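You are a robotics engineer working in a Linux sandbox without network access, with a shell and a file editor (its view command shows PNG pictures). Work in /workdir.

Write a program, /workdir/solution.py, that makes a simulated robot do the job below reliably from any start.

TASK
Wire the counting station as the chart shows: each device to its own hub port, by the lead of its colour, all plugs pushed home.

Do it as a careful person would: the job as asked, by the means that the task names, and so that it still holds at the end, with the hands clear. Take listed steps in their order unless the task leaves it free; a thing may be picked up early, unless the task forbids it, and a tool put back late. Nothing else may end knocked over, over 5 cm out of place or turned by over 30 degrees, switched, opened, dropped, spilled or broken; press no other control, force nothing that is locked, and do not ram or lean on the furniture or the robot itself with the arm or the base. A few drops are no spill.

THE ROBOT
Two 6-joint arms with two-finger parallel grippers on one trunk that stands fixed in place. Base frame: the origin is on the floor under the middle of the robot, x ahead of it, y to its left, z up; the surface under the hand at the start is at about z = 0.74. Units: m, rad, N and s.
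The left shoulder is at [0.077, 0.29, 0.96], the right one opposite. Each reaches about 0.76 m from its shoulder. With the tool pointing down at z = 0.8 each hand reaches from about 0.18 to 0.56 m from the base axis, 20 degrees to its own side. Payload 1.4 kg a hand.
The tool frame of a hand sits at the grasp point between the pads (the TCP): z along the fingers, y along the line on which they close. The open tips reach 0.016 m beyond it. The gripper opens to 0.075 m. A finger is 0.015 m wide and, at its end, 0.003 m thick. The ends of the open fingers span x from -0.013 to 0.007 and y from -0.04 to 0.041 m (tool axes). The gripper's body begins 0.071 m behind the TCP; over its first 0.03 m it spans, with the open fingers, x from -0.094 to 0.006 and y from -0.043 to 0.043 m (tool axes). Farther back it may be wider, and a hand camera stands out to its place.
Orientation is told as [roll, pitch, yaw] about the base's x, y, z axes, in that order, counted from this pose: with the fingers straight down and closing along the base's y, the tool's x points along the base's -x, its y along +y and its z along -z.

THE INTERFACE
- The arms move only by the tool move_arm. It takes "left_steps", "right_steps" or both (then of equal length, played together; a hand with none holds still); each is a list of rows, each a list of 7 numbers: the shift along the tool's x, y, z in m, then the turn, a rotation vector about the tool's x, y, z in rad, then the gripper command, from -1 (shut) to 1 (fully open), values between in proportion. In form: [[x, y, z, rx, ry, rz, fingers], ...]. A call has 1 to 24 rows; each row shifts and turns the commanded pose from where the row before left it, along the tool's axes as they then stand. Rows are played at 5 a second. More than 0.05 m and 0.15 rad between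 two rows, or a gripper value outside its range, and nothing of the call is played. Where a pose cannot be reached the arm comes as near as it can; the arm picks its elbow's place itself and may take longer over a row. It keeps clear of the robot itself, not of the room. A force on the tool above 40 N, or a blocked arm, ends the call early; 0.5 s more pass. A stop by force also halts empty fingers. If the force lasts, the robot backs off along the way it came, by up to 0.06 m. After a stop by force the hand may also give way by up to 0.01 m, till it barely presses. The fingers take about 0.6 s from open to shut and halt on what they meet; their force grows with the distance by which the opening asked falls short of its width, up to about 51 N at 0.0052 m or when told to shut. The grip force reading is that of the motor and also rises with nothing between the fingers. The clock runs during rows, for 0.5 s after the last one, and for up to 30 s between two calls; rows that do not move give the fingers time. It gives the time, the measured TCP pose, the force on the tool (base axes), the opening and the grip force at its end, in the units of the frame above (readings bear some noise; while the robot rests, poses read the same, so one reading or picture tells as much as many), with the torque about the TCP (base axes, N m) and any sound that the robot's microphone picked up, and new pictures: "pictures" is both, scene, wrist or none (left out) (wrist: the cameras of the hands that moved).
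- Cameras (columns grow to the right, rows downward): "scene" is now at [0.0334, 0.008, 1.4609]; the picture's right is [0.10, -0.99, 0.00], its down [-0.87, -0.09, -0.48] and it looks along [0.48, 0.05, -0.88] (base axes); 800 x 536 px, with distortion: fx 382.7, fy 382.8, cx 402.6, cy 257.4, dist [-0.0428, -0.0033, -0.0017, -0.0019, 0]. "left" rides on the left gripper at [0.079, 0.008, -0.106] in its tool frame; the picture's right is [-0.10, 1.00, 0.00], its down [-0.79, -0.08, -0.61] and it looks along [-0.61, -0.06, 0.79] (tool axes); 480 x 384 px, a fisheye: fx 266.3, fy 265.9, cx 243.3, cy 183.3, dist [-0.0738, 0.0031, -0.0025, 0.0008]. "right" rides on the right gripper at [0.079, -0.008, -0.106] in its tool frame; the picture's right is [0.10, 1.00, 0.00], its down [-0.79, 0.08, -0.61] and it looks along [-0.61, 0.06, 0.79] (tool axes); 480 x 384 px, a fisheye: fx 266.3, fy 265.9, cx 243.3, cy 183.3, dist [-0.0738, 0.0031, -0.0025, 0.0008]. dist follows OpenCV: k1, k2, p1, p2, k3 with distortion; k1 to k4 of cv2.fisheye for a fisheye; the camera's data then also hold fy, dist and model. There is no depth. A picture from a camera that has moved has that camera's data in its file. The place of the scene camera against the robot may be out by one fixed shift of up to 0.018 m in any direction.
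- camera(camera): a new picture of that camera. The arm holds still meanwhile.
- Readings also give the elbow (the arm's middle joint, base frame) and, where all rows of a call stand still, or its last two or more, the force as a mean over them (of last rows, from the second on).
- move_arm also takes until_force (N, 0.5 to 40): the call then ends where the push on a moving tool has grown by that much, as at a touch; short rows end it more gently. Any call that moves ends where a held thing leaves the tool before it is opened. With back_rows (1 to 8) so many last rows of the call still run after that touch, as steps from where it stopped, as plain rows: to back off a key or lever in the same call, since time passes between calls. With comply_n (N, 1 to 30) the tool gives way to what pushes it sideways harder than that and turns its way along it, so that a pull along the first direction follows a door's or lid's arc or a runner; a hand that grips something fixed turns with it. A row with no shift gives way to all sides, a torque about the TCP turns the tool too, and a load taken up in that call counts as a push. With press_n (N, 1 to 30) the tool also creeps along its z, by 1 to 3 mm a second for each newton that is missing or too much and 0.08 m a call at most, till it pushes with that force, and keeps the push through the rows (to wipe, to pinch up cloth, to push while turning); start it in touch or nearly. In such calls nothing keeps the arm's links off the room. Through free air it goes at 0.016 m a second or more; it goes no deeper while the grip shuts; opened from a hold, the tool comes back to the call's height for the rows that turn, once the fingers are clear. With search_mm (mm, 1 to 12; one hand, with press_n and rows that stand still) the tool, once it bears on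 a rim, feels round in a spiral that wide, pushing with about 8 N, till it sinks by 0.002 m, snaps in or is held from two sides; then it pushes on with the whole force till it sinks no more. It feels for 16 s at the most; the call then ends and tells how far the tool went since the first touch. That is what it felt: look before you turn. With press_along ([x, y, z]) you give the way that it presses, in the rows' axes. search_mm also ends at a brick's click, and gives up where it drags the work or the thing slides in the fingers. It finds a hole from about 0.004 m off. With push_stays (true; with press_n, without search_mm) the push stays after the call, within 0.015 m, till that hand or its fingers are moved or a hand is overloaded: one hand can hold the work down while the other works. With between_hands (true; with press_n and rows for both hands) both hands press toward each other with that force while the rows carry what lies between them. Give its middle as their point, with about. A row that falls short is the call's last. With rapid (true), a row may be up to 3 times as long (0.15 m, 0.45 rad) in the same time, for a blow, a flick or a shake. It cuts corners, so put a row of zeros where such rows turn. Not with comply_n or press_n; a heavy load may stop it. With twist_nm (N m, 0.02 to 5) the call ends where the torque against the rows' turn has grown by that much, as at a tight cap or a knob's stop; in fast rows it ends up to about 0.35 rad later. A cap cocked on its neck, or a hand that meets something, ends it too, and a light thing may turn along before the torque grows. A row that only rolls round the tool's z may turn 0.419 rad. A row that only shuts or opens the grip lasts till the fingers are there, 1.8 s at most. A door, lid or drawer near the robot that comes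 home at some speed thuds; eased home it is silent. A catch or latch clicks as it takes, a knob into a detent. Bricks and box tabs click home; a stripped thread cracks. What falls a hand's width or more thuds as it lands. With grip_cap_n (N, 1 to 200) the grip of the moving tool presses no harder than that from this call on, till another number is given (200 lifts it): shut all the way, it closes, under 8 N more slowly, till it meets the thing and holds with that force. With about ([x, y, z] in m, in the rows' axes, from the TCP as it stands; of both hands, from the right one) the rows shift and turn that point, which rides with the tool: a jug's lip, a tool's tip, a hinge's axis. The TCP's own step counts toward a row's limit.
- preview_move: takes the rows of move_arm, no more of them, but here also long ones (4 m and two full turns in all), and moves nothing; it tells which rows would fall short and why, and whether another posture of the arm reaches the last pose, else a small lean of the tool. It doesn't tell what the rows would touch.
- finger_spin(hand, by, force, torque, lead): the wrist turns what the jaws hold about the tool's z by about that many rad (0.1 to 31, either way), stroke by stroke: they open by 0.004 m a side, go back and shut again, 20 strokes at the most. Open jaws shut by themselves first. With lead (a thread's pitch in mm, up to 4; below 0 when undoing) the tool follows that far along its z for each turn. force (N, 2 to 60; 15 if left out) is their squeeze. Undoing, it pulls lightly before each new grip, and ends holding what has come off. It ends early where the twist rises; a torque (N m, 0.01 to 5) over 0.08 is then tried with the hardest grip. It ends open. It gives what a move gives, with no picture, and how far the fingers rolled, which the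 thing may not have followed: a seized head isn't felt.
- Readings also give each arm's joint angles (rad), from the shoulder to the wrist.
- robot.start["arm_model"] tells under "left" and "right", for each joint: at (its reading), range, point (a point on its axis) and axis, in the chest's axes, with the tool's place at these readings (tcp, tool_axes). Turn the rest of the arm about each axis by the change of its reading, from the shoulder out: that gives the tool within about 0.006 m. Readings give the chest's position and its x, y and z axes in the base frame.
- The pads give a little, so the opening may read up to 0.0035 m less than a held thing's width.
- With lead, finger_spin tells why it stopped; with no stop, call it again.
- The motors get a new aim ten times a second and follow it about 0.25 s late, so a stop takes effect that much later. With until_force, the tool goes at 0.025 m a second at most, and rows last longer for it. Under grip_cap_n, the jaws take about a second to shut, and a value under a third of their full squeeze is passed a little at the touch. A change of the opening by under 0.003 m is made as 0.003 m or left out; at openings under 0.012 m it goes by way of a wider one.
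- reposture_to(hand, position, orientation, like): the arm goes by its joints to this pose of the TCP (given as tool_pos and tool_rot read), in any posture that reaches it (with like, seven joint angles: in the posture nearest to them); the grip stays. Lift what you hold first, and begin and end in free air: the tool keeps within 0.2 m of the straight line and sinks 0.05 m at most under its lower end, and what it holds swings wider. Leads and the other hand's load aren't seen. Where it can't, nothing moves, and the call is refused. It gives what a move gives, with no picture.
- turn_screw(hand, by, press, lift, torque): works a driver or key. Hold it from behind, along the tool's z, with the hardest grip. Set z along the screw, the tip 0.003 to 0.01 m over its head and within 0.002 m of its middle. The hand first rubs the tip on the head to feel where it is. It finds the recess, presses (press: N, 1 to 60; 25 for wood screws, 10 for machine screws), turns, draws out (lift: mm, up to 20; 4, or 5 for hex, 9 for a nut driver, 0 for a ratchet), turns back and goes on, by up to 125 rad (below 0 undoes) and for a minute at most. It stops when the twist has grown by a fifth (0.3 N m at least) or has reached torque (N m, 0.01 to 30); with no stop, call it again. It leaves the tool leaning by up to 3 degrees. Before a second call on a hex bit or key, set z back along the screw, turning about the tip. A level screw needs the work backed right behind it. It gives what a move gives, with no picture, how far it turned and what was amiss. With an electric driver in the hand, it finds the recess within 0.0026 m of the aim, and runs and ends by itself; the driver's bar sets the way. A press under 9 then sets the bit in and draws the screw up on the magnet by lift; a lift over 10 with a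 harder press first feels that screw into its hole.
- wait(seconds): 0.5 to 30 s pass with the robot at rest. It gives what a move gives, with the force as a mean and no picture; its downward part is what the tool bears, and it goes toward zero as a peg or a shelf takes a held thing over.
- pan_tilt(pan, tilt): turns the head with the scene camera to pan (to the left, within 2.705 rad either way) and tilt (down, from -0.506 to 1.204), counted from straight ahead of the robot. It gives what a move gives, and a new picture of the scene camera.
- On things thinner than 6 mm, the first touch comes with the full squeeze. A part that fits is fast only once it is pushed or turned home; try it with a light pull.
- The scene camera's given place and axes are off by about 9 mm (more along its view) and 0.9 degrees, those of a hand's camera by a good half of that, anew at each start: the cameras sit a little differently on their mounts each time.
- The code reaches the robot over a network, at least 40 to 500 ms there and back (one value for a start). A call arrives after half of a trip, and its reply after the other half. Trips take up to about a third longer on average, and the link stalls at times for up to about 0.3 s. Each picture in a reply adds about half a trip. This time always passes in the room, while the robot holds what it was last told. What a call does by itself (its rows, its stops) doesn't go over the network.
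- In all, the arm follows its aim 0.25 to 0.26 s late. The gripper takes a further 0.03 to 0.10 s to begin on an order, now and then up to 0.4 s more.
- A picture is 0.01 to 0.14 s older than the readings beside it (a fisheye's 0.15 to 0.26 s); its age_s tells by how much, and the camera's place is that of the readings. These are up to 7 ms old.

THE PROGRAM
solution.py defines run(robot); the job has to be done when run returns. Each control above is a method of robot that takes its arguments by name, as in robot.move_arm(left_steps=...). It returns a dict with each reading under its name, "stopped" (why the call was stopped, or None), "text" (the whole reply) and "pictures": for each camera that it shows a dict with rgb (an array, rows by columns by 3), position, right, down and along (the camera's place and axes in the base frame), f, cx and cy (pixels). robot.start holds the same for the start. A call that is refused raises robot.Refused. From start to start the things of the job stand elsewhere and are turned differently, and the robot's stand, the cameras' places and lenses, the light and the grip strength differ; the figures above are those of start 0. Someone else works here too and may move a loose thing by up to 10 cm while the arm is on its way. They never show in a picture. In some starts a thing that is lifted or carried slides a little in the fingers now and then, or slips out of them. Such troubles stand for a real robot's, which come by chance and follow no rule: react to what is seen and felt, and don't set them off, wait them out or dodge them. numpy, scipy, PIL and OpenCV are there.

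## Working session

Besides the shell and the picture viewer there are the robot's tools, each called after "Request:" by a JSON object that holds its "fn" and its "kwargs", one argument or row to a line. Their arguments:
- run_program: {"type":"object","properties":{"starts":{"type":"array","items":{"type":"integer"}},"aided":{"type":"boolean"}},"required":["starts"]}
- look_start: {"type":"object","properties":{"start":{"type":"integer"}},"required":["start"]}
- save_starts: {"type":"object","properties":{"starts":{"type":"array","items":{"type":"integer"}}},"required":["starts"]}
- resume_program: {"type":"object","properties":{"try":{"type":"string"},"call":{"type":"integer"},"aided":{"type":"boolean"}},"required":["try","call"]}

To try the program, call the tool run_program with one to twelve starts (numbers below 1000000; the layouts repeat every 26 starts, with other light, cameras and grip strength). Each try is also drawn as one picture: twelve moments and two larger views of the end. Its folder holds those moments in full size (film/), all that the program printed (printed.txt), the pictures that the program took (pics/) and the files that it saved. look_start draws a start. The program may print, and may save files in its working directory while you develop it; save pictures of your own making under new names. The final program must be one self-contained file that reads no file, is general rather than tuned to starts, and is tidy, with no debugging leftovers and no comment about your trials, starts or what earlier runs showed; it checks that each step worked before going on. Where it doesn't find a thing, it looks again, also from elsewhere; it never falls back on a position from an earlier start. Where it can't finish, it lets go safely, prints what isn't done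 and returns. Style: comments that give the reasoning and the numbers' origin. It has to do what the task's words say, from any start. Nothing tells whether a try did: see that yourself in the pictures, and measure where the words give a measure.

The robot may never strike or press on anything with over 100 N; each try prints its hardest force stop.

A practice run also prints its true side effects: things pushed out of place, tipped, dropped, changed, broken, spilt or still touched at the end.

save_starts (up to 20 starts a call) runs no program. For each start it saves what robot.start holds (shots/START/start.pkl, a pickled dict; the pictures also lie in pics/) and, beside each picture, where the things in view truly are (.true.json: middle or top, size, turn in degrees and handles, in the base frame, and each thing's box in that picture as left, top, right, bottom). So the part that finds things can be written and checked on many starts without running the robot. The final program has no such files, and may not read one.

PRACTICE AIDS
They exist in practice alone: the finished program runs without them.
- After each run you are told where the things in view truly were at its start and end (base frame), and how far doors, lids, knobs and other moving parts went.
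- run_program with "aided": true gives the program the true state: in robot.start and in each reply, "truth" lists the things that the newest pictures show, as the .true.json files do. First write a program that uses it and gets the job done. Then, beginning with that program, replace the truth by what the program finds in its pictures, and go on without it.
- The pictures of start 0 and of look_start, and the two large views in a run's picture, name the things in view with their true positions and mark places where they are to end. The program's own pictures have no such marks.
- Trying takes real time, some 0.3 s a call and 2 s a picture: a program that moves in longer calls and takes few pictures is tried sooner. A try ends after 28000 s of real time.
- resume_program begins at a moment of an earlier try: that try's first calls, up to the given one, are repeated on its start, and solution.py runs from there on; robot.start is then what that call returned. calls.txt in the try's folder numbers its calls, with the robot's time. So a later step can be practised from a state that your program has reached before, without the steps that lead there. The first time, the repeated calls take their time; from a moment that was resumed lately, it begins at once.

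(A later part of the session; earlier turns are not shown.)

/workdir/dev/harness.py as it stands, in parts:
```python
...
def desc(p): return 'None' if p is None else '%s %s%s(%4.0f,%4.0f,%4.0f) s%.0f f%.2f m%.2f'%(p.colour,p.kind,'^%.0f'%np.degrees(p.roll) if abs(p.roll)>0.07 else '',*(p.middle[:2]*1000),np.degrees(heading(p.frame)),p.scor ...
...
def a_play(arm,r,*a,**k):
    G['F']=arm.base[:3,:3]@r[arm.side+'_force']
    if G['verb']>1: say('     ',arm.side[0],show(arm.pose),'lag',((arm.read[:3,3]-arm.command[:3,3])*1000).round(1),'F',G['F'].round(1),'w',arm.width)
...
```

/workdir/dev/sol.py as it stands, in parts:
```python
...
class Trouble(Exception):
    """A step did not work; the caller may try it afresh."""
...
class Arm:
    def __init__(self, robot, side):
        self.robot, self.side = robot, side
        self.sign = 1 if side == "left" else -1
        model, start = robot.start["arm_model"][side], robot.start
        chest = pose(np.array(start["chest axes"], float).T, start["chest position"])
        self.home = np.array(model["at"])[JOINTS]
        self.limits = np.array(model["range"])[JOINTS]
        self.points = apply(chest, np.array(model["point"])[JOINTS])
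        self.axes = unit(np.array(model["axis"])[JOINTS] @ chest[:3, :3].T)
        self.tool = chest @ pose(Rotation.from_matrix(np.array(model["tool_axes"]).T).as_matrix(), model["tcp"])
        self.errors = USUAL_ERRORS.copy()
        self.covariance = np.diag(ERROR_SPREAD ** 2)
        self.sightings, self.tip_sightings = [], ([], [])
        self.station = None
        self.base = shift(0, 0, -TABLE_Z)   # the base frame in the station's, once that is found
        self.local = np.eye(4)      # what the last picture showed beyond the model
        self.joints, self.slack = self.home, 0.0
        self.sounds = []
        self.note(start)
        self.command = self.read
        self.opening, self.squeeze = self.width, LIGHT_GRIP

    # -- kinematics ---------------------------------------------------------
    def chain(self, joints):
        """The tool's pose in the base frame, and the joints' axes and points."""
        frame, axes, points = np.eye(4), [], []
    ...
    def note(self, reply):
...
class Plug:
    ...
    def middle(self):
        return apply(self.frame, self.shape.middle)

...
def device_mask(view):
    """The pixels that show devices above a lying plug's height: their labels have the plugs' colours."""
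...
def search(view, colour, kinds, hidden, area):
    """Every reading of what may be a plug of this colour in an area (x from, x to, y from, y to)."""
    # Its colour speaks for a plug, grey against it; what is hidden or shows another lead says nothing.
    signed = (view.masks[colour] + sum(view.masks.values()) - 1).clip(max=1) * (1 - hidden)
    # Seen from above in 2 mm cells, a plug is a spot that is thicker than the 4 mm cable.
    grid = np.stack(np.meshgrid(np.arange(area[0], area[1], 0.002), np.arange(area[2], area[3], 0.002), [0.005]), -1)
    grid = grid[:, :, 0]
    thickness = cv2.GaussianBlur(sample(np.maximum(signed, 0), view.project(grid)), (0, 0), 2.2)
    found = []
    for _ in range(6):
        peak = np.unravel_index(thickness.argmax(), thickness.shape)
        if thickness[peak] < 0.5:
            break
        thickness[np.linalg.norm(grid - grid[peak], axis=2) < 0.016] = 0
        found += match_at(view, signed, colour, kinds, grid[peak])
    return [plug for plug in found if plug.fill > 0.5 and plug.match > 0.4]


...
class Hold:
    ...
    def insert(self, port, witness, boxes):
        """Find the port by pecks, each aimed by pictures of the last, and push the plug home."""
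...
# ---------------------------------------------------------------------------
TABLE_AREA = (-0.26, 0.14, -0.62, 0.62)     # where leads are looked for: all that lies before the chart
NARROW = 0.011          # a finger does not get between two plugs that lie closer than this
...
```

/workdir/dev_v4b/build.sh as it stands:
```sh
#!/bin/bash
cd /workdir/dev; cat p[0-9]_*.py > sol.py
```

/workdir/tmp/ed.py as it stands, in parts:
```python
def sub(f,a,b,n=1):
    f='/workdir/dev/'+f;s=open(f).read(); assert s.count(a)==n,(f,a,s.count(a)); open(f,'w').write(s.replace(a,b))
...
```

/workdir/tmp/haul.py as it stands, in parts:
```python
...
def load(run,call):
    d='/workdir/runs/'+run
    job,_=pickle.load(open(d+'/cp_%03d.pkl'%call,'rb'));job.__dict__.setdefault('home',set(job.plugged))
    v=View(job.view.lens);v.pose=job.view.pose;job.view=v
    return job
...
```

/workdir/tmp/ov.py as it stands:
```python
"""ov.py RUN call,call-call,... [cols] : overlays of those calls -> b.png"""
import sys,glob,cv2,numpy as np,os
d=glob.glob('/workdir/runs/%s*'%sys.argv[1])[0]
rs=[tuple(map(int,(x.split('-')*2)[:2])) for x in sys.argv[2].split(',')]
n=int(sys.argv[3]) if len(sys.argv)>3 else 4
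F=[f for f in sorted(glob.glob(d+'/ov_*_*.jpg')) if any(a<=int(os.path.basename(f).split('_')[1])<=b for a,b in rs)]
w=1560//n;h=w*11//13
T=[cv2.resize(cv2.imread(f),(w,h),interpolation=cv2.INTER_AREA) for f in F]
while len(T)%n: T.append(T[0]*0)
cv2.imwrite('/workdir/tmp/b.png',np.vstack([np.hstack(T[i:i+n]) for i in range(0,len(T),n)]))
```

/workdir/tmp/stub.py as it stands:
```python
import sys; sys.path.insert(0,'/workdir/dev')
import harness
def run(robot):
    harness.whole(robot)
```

```bash
cd /workdir; awk '$1>=204 && $1<=232' runs/041_start15/log.txt | cut -c1-150;  awk '$1>=323 && $1<=350' runs/041_start16/log.txt | cut -c1-150; awk '$1>=261 && $1<=295' runs/041_start33/log.txt | cut -c1-150; python3 - <<'EOF'
import cv2,numpy as np
a=cv2.imread('/workdir/runs/041_start33/top_224.jpg');cv2.imwrite('/workdir/tmp/a.png',cv2.resize(a,None,fx=1.8,fy=1.8))
EOF
python3 tmp/ov.py 041_start15 209-232 5
```

```text
 204   411   took right pitch (-0.7, False, 0) yellow slim^4( -71,-255,  75) s0 f0.00 m0.94 w 11.6 held [-10.3   0.   24.3] [180.  -41.5 180. ] end in
 204   411   carry right slim [ -48.8 -290.4   45.4] [  0.  -41.5   0. ] (0.048, False)
 209   421     tip slim [-18.3  -0.6  -1.7] rpy [0.1 0.8 0.1] m0.84 end [-19.2  -3. ] p-41.8 F [ 1. -0.  0.] marks 132
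 211   423     tip slim [-3.4  0.3 -0. ] rpy [0.  0.3 0.2] m0.85 end [-20.1  -2.8] p-41.9 F [0. 0. 0.] marks 123
 213   428     tip slim [1.5 1.3 0.1] rpy [ 0.1 -0.   0.2] m0.86 end [-20.2  -2.7] p-41.8 F [-7. -1.  3.] marks 121
 213   428     push slim 12
 215   432     tip slim [1.5 1.3 0.5] rpy [ 0.1 -0.5  0.1] m0.85 end [-20.2  -2.5] p-41.2 F [-3.  1. -0.] marks 122
 217   437     tip slim [ 2.2  0.3 -0.6] rpy [-0.   0.7 -0.1] m0.89 end [-20.2  -2.3] p-42.1 F [-7. -1.  0.] marks 124
 217   437     push slim 12
 219   440     tip slim [ 2.5 -0.2 -0.5] rpy [-0.1 -0.   0.1] m0.88 end [-20.3  -2.7] p-42.3 F [-2.  0. -0.] marks 123
 219   440     push slim 19
 221   446     tip slim [ 4.5 -0.4 -0.3] rpy [-0.   0.1 -0.2] m0.87 end [-20.3  -2.6] p-42.8 F [-1. -0. -2.] marks 122
 221   446     push slim 25
 222   451    ! move_arm stopped in row 18 (right hand): the arm was blocked; the commanded pose is now the measured one None []
 224   451     tip slim [-14.6  -0.2   2.8] rpy [-0.1  3.3  0.9] m0.24 end [-20.3  -2.6] p-42.8 F [-3.  0. -1.] marks 130
 226   456     tip slim [ 3.5 -0.6 -0. ] rpy [0.1 1.1 0. ] m0.71 end [-20.4   3.4] p-44.0 F [-10.   0.   0.] marks 128
 226   456     push slim 12
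 228   460     tip slim [ 4.6 -0.6  0.1] rpy [0.1 0.4 0. ] m0.62 end [-20.4   3.6] p-44.1 F [-3.  1. -3.] marks 125
 228   460     push slim 19
 229   466    ! move_arm None snap []
 323   643   took left pitch (-0.7, False, 0) green barrel( -79, 329, -36) s0 f0.00 m0.55 w 9.8 held [-12.6   0.   26.4] [180.  -40.7 180. ] end in pl
 323   643   carry left barrel [-53.8 317.2  45.8] [  0.  -40.7   0. ] (0.048, False)
 328   652     tip barrel [-20.6   1.   -1.6] rpy [-0.2  2.5  0.1] m0.90 end [-20.3  -3.6] p-42.8 F [-0. -1.  0.] marks 99
 330   654     tip barrel [-4.6 -0.1  0.3] rpy [ 0.3 -0.9 -0.3] m0.83 end [-20.4  -3.4] p-42.0 F [-0.  0. -0.] marks 86
 332   659     tip barrel [ 2.1  0.7 -1. ] rpy [0.  0.6 0. ] m0.80 end [-20.4  -3.4] p-42.5 F [-5. -0. -2.] marks 83
 332   659     push barrel 12
 334   662     tip barrel [ 2.9  0.5 -0.9] rpy [ 0.  -0.   0.1] m0.91 end [-20.4  -3.4] p-42.5 F [-0.  1. -4.] marks 80
 334   662     push barrel 19
 336   668     tip barrel [ 4.4  0.3 -0.8] rpy [ 0.3 -0.4  0.4] m0.82 end [-20.4  -3.2] p-42.4 F [ 1.  1. -3.] marks 80
 336   668     push barrel 25
 337   673    ! move_arm stopped in row 20 (left hand): the arm was blocked; the commanded pose is now the measured one None []
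 339   673     tip barrel [-3.9 -0.2  4.9] rpy [0.3 2.6 0.3] m0.78 end [-22.6  -2.6] p-43.3 F [-1.  1. -0.] marks 92
 341   678     tip barrel [5.8 1.1 0.5] rpy [ 0.4 -0.7 -0.1] m0.65 end [-22.6  -1.8] p-43.5 F [-8.  1. -0.] marks 85
 341   678     push barrel 12
 343   681     tip barrel [7.4 0.9 0.2] rpy [ 0.4 -0.9  0.3] m0.72 end [-22.6  -1.6] p-43.4 F [-4. -1. -1.] marks 84
 343   681     push barrel 19
 345   687     tip barrel [9.7 1.1 0. ] rpy [ 0.4 -0.6  0.1] m0.69 end [-22.6  -1.5] p-43.4 F [-2.  0. -2.] marks 82
 345   687     push barrel 25
 346   692    ! move_arm stopped in row 20 (left hand): the arm was blocked; the commanded pose is now the measured one snap []
 261   588   took right pitch (-0.7, False, 0) yellow flat(-101,-225,  57) s0 f0.00 m0.92 w 15.8 held [-11.8   0.   25.2] [180.  -39.9 180. ] end in p
 261   588   carry right flat [-52.2 -22.   45.8] [  0.  -39.9   0. ] (0.085, True)
 266   597     tip flat [-15.7  -0.3   3.5] rpy [ 0.4  0.9 -0. ] m0.82 end [-20.6  -4.7] p-40.8 F [0. 1. 1.] marks 182
 268   600     tip flat [-5.9 -0.5  0.9] rpy [-0.2 -0.3  0.2] m0.74 end [-21.1  -4.6] p-40.6 F [-0.  1.  1.] marks 152
 270   605     tip flat [ 0.5 -0.2 -2.4] rpy [-0.5  0.5  0.1] m0.76 end [-21.1  -4.5] p-40.6 F [-7.  0.  1.] marks 126
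 272   610     tip flat [1.  2.2 1.5] rpy [-0.2  0.4  0.5] m0.80 end [-21.2  -4.7] p-40.7 F [-7. -1. -0.] marks 132
 274   615     tip flat [ 0.8 -1.1 -3.1] rpy [-0.4  1.1  0.1] m0.82 end [-21.2  -4.7] p-41.2 F [-5.  1. -1.] marks 126
 276   620     tip flat [1.3 1.2 0.8] rpy [-0.3 -0.5  0.4] m0.81 end [-21.3  -4.5] p-40.3 F [-8. -1.  2.] marks 131
 276   620     push flat 12
 278   624     tip flat [1.1 1.3 0.9] rpy [-0.3  0.1  0.1] m0.74 end [-21.3  -4.3] p-40.6 F [-2.  0.  0.] marks 134
 280   629     tip flat [1.3 1.3 2. ] rpy [-0.2  0.   0.3] m0.85 end [-21.4  -4.5] p-40.5 F [-7. -1.  0.] marks 132
 280   629     push flat 12
 282   632     tip flat [1.1 1.7 2.2] rpy [ 0.  -0.4  0.3] m0.84 end [-21.4  -4.7] p-40.1 F [-1. -0. -0.] marks 127
 284   637     tip flat [ 1.   2.3 -1. ] rpy [-0.3  1.3  0.3] m0.70 end [-21.4  -4.4] p-41.2 F [-6. -0.  0.] marks 126
 284   637     push flat 12
 286   641     tip flat [ 1.3  1.9 -1. ] rpy [ 0.4 -0.7  0.4] m0.85 end [-21.5  -4.2] p-40.0 F [-1.  0.  0.] marks 128
 288   646     tip flat [ 3.3 -0.7 -0. ] rpy [-0.   0.6 -0. ] m0.78 end [-21.5  -4.3] p-40.7 F [-6.  1. -0.] marks 126
 288   646     push flat 12
 290   649     tip flat [ 5.  -0.7 -0.2] rpy [ 0.2  0.5 -0.1] m0.82 end [-21.5  -4.5] p-41.1 F [-1.  0. -1.] marks 128
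 290   649     push flat 19
 291   654    ! move_arm None snap []
```

View /workdir/tmp/a.png

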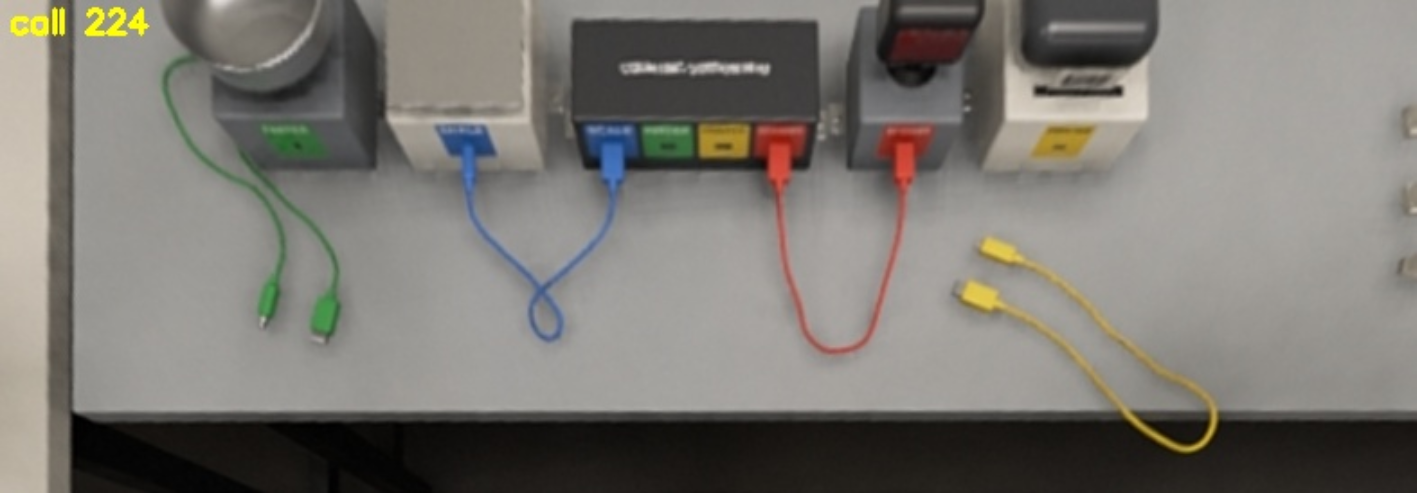

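View /workdir/tmp/b.png

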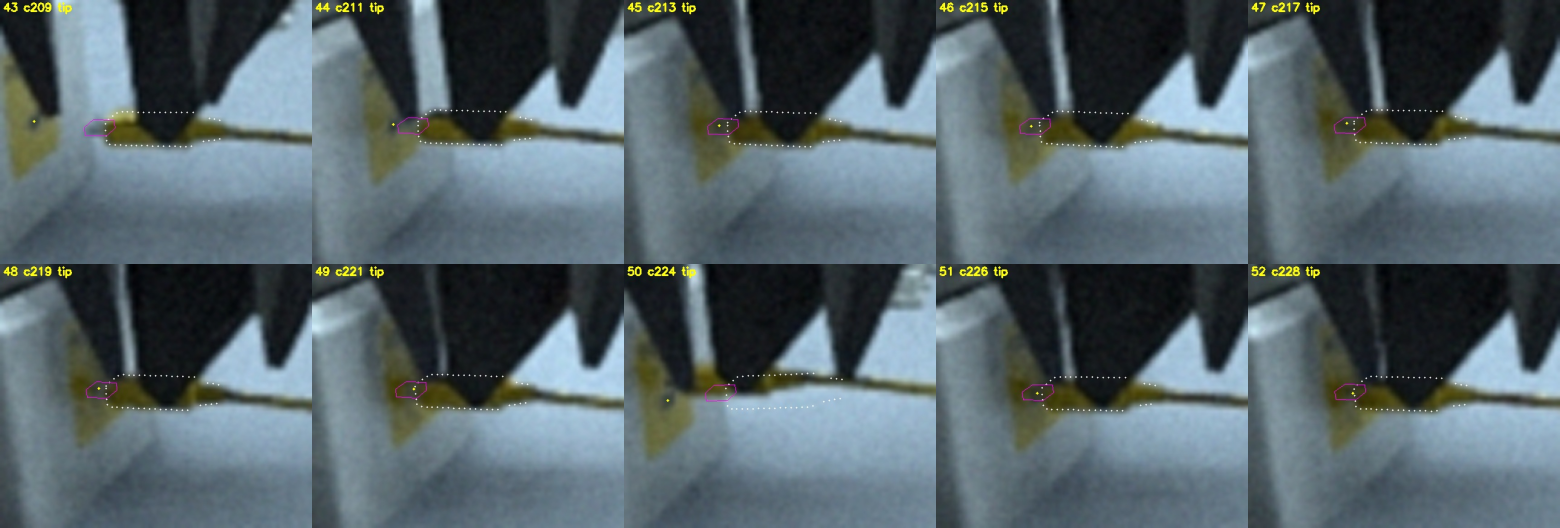

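```bash
cd /workdir; cat > tmp/t17.py <<'EOF'
import glob,cv2,numpy as np
for d in sorted(glob.glob('runs/03[45]_*')+glob.glob('runs/04[01]_*')):
    f=sorted(glob.glob(d+'/top_*.jpg'))[0];im=cv2.imread(f,0).astype(float)
    out=[]
    for c in (100,650):
        p=im[150:,c-15:c+15].mean(1);k=np.argmin(p[3:]-p[:-3])+150+1.5;out.append(round(140-1.5*k))
    print(d,out,[l.split('station')[1].strip() for l in open(d+'/log.txt') if ' station ' in l])
EOF
python3 tmp/t17.py; cat > tmp/t18.py <<'EOF'
import sys;sys.path.insert(0,'/workdir/tmp')
from haul import *
job=load('041_start33',225);v=job.view
for p in search(v,'yellow',['flat','slim'],device_mask(v),TABLE_AREA): print(desc(p))
EOF
python3 tmp/t18.py
```

```text
runs/034_start26 [-203, -201] ['[458.6  17.8 740. ] [0. 0. 0.]']
runs/034_start29 [-203, -201] ['[465.5   4.5 740. ] [0. 0. 0.]']
runs/034_start31 [-203, -209] ['[468.1  32.7 740. ] [0. 0. 0.]']
runs/034_start32 [-203, -209] ['[443.4 -49.2 740. ] [0. 0. 0.]']
runs/035_start34 [-204, -201] ['[531.4  21.7 740. ] [ 0.   0.  -1.1]']
runs/035_start35 [-203, -210] ['[459.4 -43.4 740. ] [0. 0. 0.]']
runs/035_start38 [-203, -209] ['[448.3 -42.4 740. ] [0. 0. 0.]']
runs/035_start57 [-203, -210] ['[486.4  28.5 740. ] [0. 0. 0.]']
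runs/040_start13 [-203, -201] ['[454.8  15.7 740. ] [0. 0. 0.]']
runs/040_start14 [-203, -201] ['[453.7   9.2 740. ] [0. 0. 0.]']
runs/040_start18 [-203, -210] ['[464.3  15.1 740. ] [0. 0. 0.]']
runs/040_start19 [-203, -201] ['[473.6  11.6 740. ] [0. 0. 0.]']
runs/040_start22 [-203, -201] ['[458.7   2.9 740. ] [ 0.   0.  -1.1]']
runs/040_start25 [-203, -201] ['[443.2  13.8 740. ] [0.  0.  1.1]']
runs/041_start15 [-203, -201] ['[461.6  16.9 740. ] [0. 0. 0.]']
runs/041_start16 [-203, -210] ['[460.4   8.8 740. ] [0.  0.  1.1]']
runs/041_start17 [-203, -210] ['[479.5   5.6 740. ] [0. 0. 0.]']
runs/041_start33 [-203, -201] ['[466.5  16.1 740. ] [0. 0. 0.]']
runs/041_start36 [-203, -201] ['[439.6  21.5 740. ] [0. 0. 0.]']
runs/041_start37 [-203, -201] ['[458.3  19.6 740. ] [0. 0. 0.]']
yellow flat(-106,-235,  68) s425 f0.65 m0.94
yellow flat(-107,-235,-113) s324 f0.54 m0.77
yellow flat^-90(-108,-233,  67) s363 f0.73 m0.78
yellow flat^90(-109,-235,-120) s285 f0.61 m0.66
yellow slim(-106,-236,  68) s342 f0.75 m0.62
yellow slim(-107,-236,-119) s276 f0.63 m0.57
yellow slim^-90(-108,-234,  70) s260 f0.74 m0.42
yellow slim( -68,-251,  68) s305 f0.58 m0.95
yellow slim^-90( -69,-250,  68) s292 f0.65 m0.92
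yellow slim^90( -71,-254,-114) s227 f0.54 m0.75
yellow flat^-90(-229,-400,-107) s314 f0.69 m0.45
yellow slim(-228,-402,-107) s326 f0.73 m0.42
yellow slim^90(-221,-383,  57) s328 f0.82 m0.53
yellow flat^-90(-229,-415, 140) s243 f0.61 m0.42
yellow flat^90(-222,-420, -35) s225 f0.55 m0.44
yellow slim(-225,-418, 139) s244 f0.56 m0.47
yellow slim^-90(-222,-422, 151) s238 f0.66 m0.47
yellow flat^-90(-229,-401,-106) s316 f0.70 m0.44
yellow slim(-228,-403,-106) s319 f0.71 m0.42
yellow slim^-90(-229,-399,-109) s346 f0.89 m0.52
yellow slim^90(-230,-401,  70) s209 f0.56 m0.43
```

```bash
cd /workdir; cat > tmp/e5.py <<'EOF'
import sys; sys.path.insert(0,'/workdir/tmp')
from ed import *
sub(A,'''                self.command = self.read
                if not may_stop:
                    raise Trouble(f"the {self.side} arm stopped ({why})")
                break
''','''                self.command = self.read
                self.note(self.robot.wait(seconds=0.5))     # it may still be backing off
                if not may_stop:
                    raise Trouble(f"the {self.side} arm stopped ({why})")
                return {"stopped": why, "pictures": {}}
''')
sub(J,"TABLE_AREA = (-0.26, 0.14, -0.62, 0.62)     # where leads are looked for: all that lies before the chart","TABLE_AREA = (-0.205, 0.14, -0.62, 0.62)    # where leads are looked for: from the table's edge to the chart")
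sub(P,"if plug.fill > 0.5 and plug.match > 0.4]","if plug.fill > 0.5 and plug.match > 0.4 and plug.middle[0] > area[0]]")
EOF
python3 tmp/e5.py; bash dev/build.sh; python3 - <<'EOF'
import re
s=open('/workdir/dev/harness.py').read()
s=s.replace("    G['F']=arm.base[:3,:3]@r[arm.side+'_force']","    G['F']=arm.base[:3,:3]@r.get(arm.side+'_force',[0,0,0])")
open('/workdir/dev/harness.py','w').write(s)
EOF
grep -n "reply\[" dev/sol.py; cp tmp/stub.py solution.py
```

```text
465:        joints = np.array(reply[side + "_joint angles"])[JOINTS]
468:        self.read = pose(hand_axes(*reply[side + "_tool_rot"]), reply[side + "_tool_pos"])
469:        self.width = reply[side + "_width"]
471:            self.sounds.append(str(reply["heard"]))
491:        if reply is None or self.side not in reply["pictures"]:
493:        view = View(reply["pictures"][self.side])
586:            why = reply["stopped"] or ("out of reach" in reply["text"] and "out of reach")
1337:            self.view = View(reply["pictures"]["scene"])
```

Request:
{"fn": "run_program", "kwargs": {
  "starts": [20,21,23,24,60,64,61,55]
}}

```text
start 20: the program ran to its end; ended at 996 s after 400 calls; force stops 0; side effects: none; picture: runs/043_start20/film.png
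truly, at the start (base frame, m): green lead middle [0.482, 0.441, 0.742]; green flat plug middle [0.344, 0.421, 0.745], turned 88.0 degrees; green barrel plug middle [0.345, 0.469, 0.745], turned 88.0 degrees; blue lead middle [0.313, -0.155, 0.742]; blue flat plug middle [0.337, -0.063, 0.745], turned -29.0 degrees; blue jack plug middle [0.38, -0.084, 0.745], turned -29.0 degrees; red lead middle [0.37, 0.108, 0.742]; red flat plug middle [0.383, 0.017, 0.745], turned 172.0 degrees; red square plug middle [0.335, 0.022, 0.746], turned 172.0 degrees; yellow lead middle [0.52, -0.4, 0.742]; yellow flat plug middle [0.414, -0.473, 0.745], turned 122.0 degrees; yellow slim plug middle [0.389, -0.432, 0.744], turned 122.0 degrees; wiring chart middle [0.741, 0.107, 0.873], turned -102.0 degrees
truly, at the end (base frame, m): green lead middle [0.353, 0.179, 0.757]; green flat plug middle [0.446, 0.032, 0.776], turned -90.0 degrees; green barrel plug middle [0.446, 0.325, 0.776], turned -90.0 degrees; blue lead middle [0.37, 0.134, 0.759]; blue flat plug middle [0.446, 0.076, 0.775], turned -91.0 degrees; blue jack plug middle [0.448, 0.19, 0.776], turned -90.0 degrees; red lead middle [0.361, -0.105, 0.761]; red flat plug middle [0.446, -0.056, 0.776], turned -90.0 degrees; red square plug middle [0.448, -0.155, 0.776], turned -90.0 degrees; yellow lead middle [0.335, -0.142, 0.756]; yellow flat plug middle [0.446, -0.012, 0.775], turned -90.0 degrees; yellow slim plug middle [0.445, -0.28, 0.776], turned -90.0 degrees; blank block middle [0.378, -0.591, 0.75], turned -13.0 degrees; letter f block middle [0.376, -0.649, 0.752], turned -78.0 degrees; figure five block middle [0.436, -0.591, 0.752], turned -84.0 degrees; letter r block middle [0.439, -0.644, 0.752], turned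 -76.0 degrees

start 21: the program ran to its end; ended at 883 s after 417 calls; force stops 0; side effects: none; picture: runs/043_start21/film.png
truly, at the start (base frame, m): green lead middle [0.526, 0.426, 0.742]; green flat plug middle [0.395, 0.371, 0.745], turned 97.0 degrees; green barrel plug middle [0.39, 0.418, 0.745], turned 96.0 degrees; blue lead middle [0.37, -0.189, 0.742]; blue flat plug middle [0.312, -0.113, 0.745], turned 23.0 degrees; blue jack plug middle [0.356, -0.092, 0.745], turned 23.0 degrees; red lead middle [0.353, 0.108, 0.742]; red flat plug middle [0.353, 0.016, 0.745], turned 165.0 degrees; red square plug middle [0.306, 0.027, 0.746], turned 165.0 degrees; yellow lead middle [0.442, -0.365, 0.742]; yellow flat plug middle [0.326, -0.408, 0.745], turned 116.0 degrees; yellow slim plug middle [0.306, -0.364, 0.744], turned 116.0 degrees
truly, at the end (base frame, m): green lead middle [0.353, 0.18, 0.757]; green flat plug middle [0.446, 0.032, 0.776], turned -90.0 degrees; green barrel plug middle [0.446, 0.325, 0.775], turned -90.0 degrees; blue lead middle [0.37, 0.134, 0.76]; blue flat plug middle [0.446, 0.076, 0.776], turned -91.0 degrees; blue jack plug middle [0.448, 0.19, 0.776], turned -90.0 degrees; red lead middle [0.361, -0.105, 0.761]; red flat plug middle [0.446, -0.056, 0.776], turned -90.0 degrees; red square plug middle [0.448, -0.155, 0.776], turned -90.0 degrees; yellow lead middle [0.335, -0.138, 0.756]; yellow flat plug middle [0.446, -0.012, 0.775], turned -90.0 degrees; yellow slim plug middle [0.445, -0.28, 0.776], turned -91.0 degrees; blank block middle [0.378, -0.591, 0.75], turned -13.0 degrees; letter f block middle [0.376, -0.649, 0.752], turned -78.0 degrees; figure five block middle [0.436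, -0.591, 0.752], turned -84.0 degrees; letter r block middle [0.439, -0.644, 0.752], turned -76.0 degrees

start 23: the program ran to its end; ended at 870 s after 415 calls; force stops 0; side effects: none; picture: runs/043_start23/film.png
truly, at the start (base frame, m): green lead middle [0.529, 0.42, 0.742]; green flat plug middle [0.419, 0.338, 0.745], turned 85.0 degrees; green barrel plug middle [0.423, 0.386, 0.745], turned 85.0 degrees; blue lead middle [0.397, -0.09, 0.742]; blue flat plug middle [0.366, 0.0, 0.745], turned 5.0 degrees; blue jack plug middle [0.414, 0.007, 0.745], turned 5.0 degrees; red lead middle [0.391, 0.185, 0.742]; red flat plug middle [0.417, 0.097, 0.745], turned -179.0 degrees; red square plug middle [0.369, 0.094, 0.746], turned -179.0 degrees; yellow lead middle [0.601, -0.395, 0.742]; yellow flat plug middle [0.472, -0.428, 0.745], turned 94.0 degrees; yellow slim plug middle [0.47, -0.38, 0.744], turned 94.0 degrees; wiring chart middle [0.696, 0.086, 0.873], turned -101.0 degrees
truly, at the end (base frame, m): green lead middle [0.361, 0.16, 0.758]; green flat plug middle [0.446, 0.032, 0.775], turned -90.0 degrees; green barrel plug middle [0.446, 0.325, 0.775], turned -90.0 degrees; blue lead middle [0.37, 0.134, 0.76]; blue flat plug middle [0.446, 0.076, 0.776], turned -90.0 degrees; blue jack plug middle [0.448, 0.19, 0.776], turned -90.0 degrees; red lead middle [0.361, -0.105, 0.759]; red flat plug middle [0.446, -0.056, 0.776], turned -90.0 degrees; red square plug middle [0.448, -0.155, 0.775], turned -90.0 degrees; yellow lead middle [0.335, -0.146, 0.756]; yellow flat plug middle [0.446, -0.012, 0.776], turned -90.0 degrees; yellow slim plug middle [0.445, -0.28, 0.776], turned -90.0 degrees; blank block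 middle [0.378, -0.591, 0.75], turned -13.0 degrees; letter f block middle [0.376, -0.649, 0.752], turned -78.0 degrees; figure five block middle [0.436, -0.591, 0.752], turned -84.0 degrees; letter r block middle [0.439, -0.644, 0.752], turned -76.0 degrees

start 24: the program ran to its end; ended at 765 s after 383 calls; force stops 0; side effects: none; picture: runs/043_start24/film.png
truly, at the start (base frame, m): green lead middle [0.47, 0.499, 0.742]; green flat plug middle [0.339, 0.45, 0.745], turned 101.0 degrees; green barrel plug middle [0.33, 0.497, 0.745], turned 101.0 degrees; blue lead middle [0.341, -0.109, 0.742]; blue flat plug middle [0.298, -0.024, 0.745], turned 13.0 degrees; blue jack plug middle [0.345, -0.011, 0.745], turned 13.0 degrees; red lead middle [0.424, 0.178, 0.742]; red flat plug middle [0.416, 0.086, 0.745], turned 157.0 degrees; red square plug middle [0.371, 0.102, 0.746], turned 157.0 degrees; yellow lead middle [0.54, -0.467, 0.742]; yellow flat plug middle [0.408, -0.483, 0.745], turned 87.0 degrees; yellow slim plug middle [0.412, -0.436, 0.744], turned 87.0 degrees
truly, at the end (base frame, m): green lead middle [0.352, 0.179, 0.757]; green flat plug middle [0.446, 0.032, 0.776], turned -90.0 degrees; green barrel plug middle [0.446, 0.325, 0.775], turned -90.0 degrees; blue lead middle [0.37, 0.134, 0.76]; blue flat plug middle [0.446, 0.076, 0.776], turned -90.0 degrees; blue jack plug middle [0.448, 0.19, 0.776], turned -90.0 degrees; red lead middle [0.361, -0.108, 0.76]; red flat plug middle [0.446, -0.056, 0.775], turned -90.0 degrees; red square plug middle [0.448, -0.155, 0.776], turned -90.0 degrees; yellow lead middle [0.335, -0.146, 0.756]; yellow flat plug middle [0.446, -0.012, 0.775], turned -90.0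 degrees; yellow slim plug middle [0.445, -0.28, 0.776], turned -90.0 degrees; blank block middle [0.378, -0.591, 0.75], turned -13.0 degrees; letter f block middle [0.376, -0.649, 0.752], turned -78.0 degrees; figure five block middle [0.436, -0.591, 0.752], turned -84.0 degrees; letter r block middle [0.439, -0.644, 0.752], turned -76.0 degrees

start 60: the program ran to its end; ended at 936 s after 401 calls; force stops 0; side effects: none; picture: runs/043_start60/film.png
truly, at the start (base frame, m): green lead middle [0.519, 0.452, 0.742]; green flat plug middle [0.401, 0.377, 0.745], turned 113.0 degrees; green barrel plug middle [0.382, 0.421, 0.745], turned 112.0 degrees; blue lead middle [0.394, -0.171, 0.742]; blue flat plug middle [0.412, -0.078, 0.745], turned -25.0 degrees; blue jack plug middle [0.456, -0.096, 0.745], turned -25.0 degrees; red lead middle [0.436, 0.09, 0.742]; red flat plug middle [0.464, 0.003, 0.745], turned -178.0 degrees; red square plug middle [0.416, -0.001, 0.746], turned -178.0 degrees; yellow lead middle [0.661, -0.367, 0.742]; yellow flat plug middle [0.543, -0.429, 0.745], turned 107.0 degrees; yellow slim plug middle [0.53, -0.383, 0.744], turned 107.0 degrees
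truly, at the end (base frame, m): green lead middle [0.402, 0.179, 0.757]; green flat plug middle [0.496, 0.032, 0.776], turned -90.0 degrees; green barrel plug middle [0.496, 0.325, 0.776], turned -90.0 degrees; blue lead middle [0.42, 0.134, 0.76]; blue flat plug middle [0.496, 0.076, 0.776], turned -90.0 degrees; blue jack plug middle [0.498, 0.19, 0.776], turned -90.0 degrees; red lead middle [0.411, -0.106, 0.759]; red flat plug middle [0.496, -0.056, 0.776], turned -90.0 degrees; red square plug middle [0.498, -0.155, 0.776], turned -90.0 degrees; yellow lead middle [0.385, -0.146, 0.756]; yellow flat plug middle [0.496, -0.012, 0.775], turned -90.0 degrees; yellow slim plug middle [0.495, -0.28, 0.776], turned -90.0 degrees; blank block middle [0.428, -0.591, 0.75], turned -13.0 degrees; letter f block middle [0.426, -0.649, 0.752], turned -78.0 degrees; figure five block middle [0.486, -0.591, 0.752], turned -84.0 degrees; figure seven block middle [0.424, -0.707, 0.752], turned -87.0 degrees

start 64: the program ran to its end; ended at 699 s after 361 calls; force stops 0; side effects: none; picture: runs/043_start64/film.png
truly, at the start (base frame, m): green lead middle [0.557, 0.465, 0.742]; green flat plug middle [0.457, 0.367, 0.745], turned 125.0 degrees; green barrel plug middle [0.43, 0.407, 0.745], turned 125.0 degrees; blue lead middle [0.351, -0.299, 0.742]; blue flat plug middle [0.35, -0.204, 0.745], turned -14.0 degrees; blue jack plug middle [0.397, -0.213, 0.745], turned -14.0 degrees; red lead middle [0.407, 0.101, 0.742]; red flat plug middle [0.384, 0.012, 0.745], turned 150.0 degrees; red square plug middle [0.341, 0.034, 0.746], turned 150.0 degrees; yellow lead middle [0.446, -0.395, 0.743]; yellow flat plug middle [0.338, -0.414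, 0.745], turned 123.0 degrees; yellow slim plug middle [0.313, -0.374, 0.744], turned 121.0 degrees
truly, at the end (base frame, m): green lead middle [0.352, 0.129, 0.757]; green flat plug middle [0.446, -0.018, 0.776], turned -90.0 degrees; green barrel plug middle [0.446, 0.275, 0.775], turned -90.0 degrees; blue lead middle [0.37, 0.084, 0.76]; blue flat plug middle [0.446, 0.026, 0.775], turned -90.0 degrees; blue jack plug middle [0.448, 0.14, 0.776], turned -90.0 degrees; red lead middle [0.361, -0.156, 0.761]; red flat plug middle [0.446, -0.106, 0.776], turned -90.0 degrees; red square plug middle [0.448, -0.205, 0.776], turned -90.0 degrees; yellow lead middle [0.34, -0.183, 0.757]; yellow flat plug middle [0.446, -0.062, 0.776], turned -90.0 degrees; yellow slim plug middle [0.445, -0.33, 0.776], turned -90.0 degrees; blank block middle [0.378, -0.641, 0.75], turned -13.0 degrees; figure five block middle [0.436, -0.641, 0.752], turned -84.0 degrees; letter f block middle [0.376, -0.699, 0.752], turned -78.0 degrees; letter r block middle [0.439, -0.694, 0.752], turned -76.0 degrees

start 61: the program ran to its end; ended at 819 s after 387 calls; force stops 1, the hardest at 40 N; side effects: none; picture: runs/043_start61/film.png
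truly, at the start (base frame, m): green lead middle [0.548, 0.419, 0.742]; green flat plug middle [0.409, 0.407, 0.745], turned 85.0 degrees; green barrel plug middle [0.413, 0.455, 0.745], turned 85.0 degrees; blue lead middle [0.378, -0.244, 0.742]; blue flat plug middle [0.317, -0.171, 0.745], turned 26.0 degrees; blue jack plug middle [0.359, -0.148, 0.745], turned 26.0 degrees; red lead middle [0.408, 0.127, 0.742]; red flat plug middle [0.388, 0.037, 0.745], turned 152.0 degrees; red square plug middle [0.344, 0.058, 0.746], turned 152.0 degrees; yellow lead middle [0.518, -0.425, 0.742]; yellow flat plug middle [0.414, -0.412, 0.745], turned 111.0 degrees; yellow slim plug middle [0.398, -0.367, 0.744], turned 111.0 degrees
truly, at the end (base frame, m): green lead middle [0.352, 0.129, 0.757]; green flat plug middle [0.446, -0.018, 0.776], turned -90.0 degrees; green barrel plug middle [0.446, 0.275, 0.776], turned -90.0 degrees; blue lead middle [0.37, 0.084, 0.76]; blue flat plug middle [0.446, 0.026, 0.776], turned -90.0 degrees; blue jack plug middle [0.448, 0.14, 0.776], turned -90.0 degrees; red lead middle [0.361, -0.155, 0.761]; red flat plug middle [0.446, -0.106, 0.776], turned -90.0 degrees; red square plug middle [0.448, -0.205, 0.776], turned -89.0 degrees; yellow lead middle [0.344, -0.179, 0.756]; yellow flat plug middle [0.446, -0.062, 0.775], turned -90.0 degrees; yellow slim plug middle [0.445, -0.33, 0.776], turned -89.0 degrees; blank block middle [0.378, -0.641, 0.75], turned -13.0 degrees; figure five block middle [0.436, -0.641, 0.752], turned -84.0 degrees; letter f block middle [0.376, -0.699, 0.752], turned -78.0 degrees; letter r block middle [0.439, -0.694, 0.752], turned -76.0 degrees

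start 55: the program ran to its end; ended at 971 s after 435 calls; force stops 0; side effects: none; picture: runs/043_start55/film.png
truly, at the start (base frame, m): green lead middle [0.515, 0.461, 0.742]; green flat plug middle [0.387, 0.405, 0.745], turned 104.0 degrees; green barrel plug middle [0.376, 0.452, 0.745], turned 104.0 degrees; blue lead middle [0.372, -0.198, 0.742]; blue flat plug middle [0.365, -0.103, 0.745], turned -10.0 degrees; blue jack plug middle [0.413, -0.11, 0.745], turned -10.0 degrees; red lead middle [0.398, 0.213, 0.742]; red flat plug middle [0.415, 0.123, 0.745], turned 176.0 degrees; red square plug middle [0.367, 0.125, 0.746], turned 176.0 degrees; yellow lead middle [0.55, -0.385, 0.742]; yellow flat plug middle [0.436, -0.454, 0.745], turned 111.0 degrees; yellow slim plug middle [0.42, -0.409, 0.744], turned 111.0 degrees
truly, at the end (base frame, m): green lead middle [0.353, 0.179, 0.758]; green flat plug middle [0.446, 0.032, 0.776], turned -90.0 degrees; green barrel plug middle [0.446, 0.325, 0.777], turned -90.0 degrees; blue lead middle [0.37, 0.134, 0.76]; blue flat plug middle [0.446, 0.076, 0.776], turned -90.0 degrees; blue jack plug middle [0.448, 0.19, 0.776], turned -90.0 degrees; red lead middle [0.36, -0.106, 0.763]; red flat plug middle [0.446, -0.056, 0.776], turned -90.0 degrees; red square plug middle [0.448, -0.155, 0.776], turned -89.0 degrees; yellow lead middle [0.335, -0.146, 0.756]; yellow flat plug middle [0.446, -0.012, 0.775], turned -90.0 degrees; yellow slim plug middle [0.445, -0.28, 0.776], turned -91.0 degrees; blank block middle [0.378, -0.591, 0.75], turned -13.0 degrees; letter f block middle [0.376, -0.649, 0.752], turned -78.0 degrees; figure five block middle [0.436, -0.591, 0.752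], turned -84.0 degrees; letter r block middle [0.439, -0.644, 0.752], turned -76.0 degrees
```

```bash
cd /workdir; ls; wc -l dev/*.py; grep "Setback\|force on\|detour\|Traceback" runs/043_*/log.txt | head -50
```

```text
dev
dev_bak_0845
dev_v1
dev_v2
dev_v3
dev_v3b
dev_v4b
pics
runs
shots
solution.py
start0
tmp
   122 dev/harness.py
    74 dev/lib0.py
   314 dev/p1_base.py
   375 dev/p2_arm.py
   291 dev/p3_plug.py
   305 dev/p4_hold.py
   504 dev/p5_job.py
  1789 dev/sol.py
  3774 total
runs/043_start21/log.txt: 252   525   detour right pitch -0.3 rev False lean 0 -> [ -72.7 -294.2   15.1] [ 47.1 -11.9   2.6]
runs/043_start55/log.txt:Setback: the right hand cannot reach [-0.054 -0.29   0.044]
runs/043_start61/log.txt: 320   680    ! move_arm stopped in row 1 (left hand): the force on the tool passed its limit at 40 N (the readings are from after the stop); the commanded pose is now the measured one None []
```

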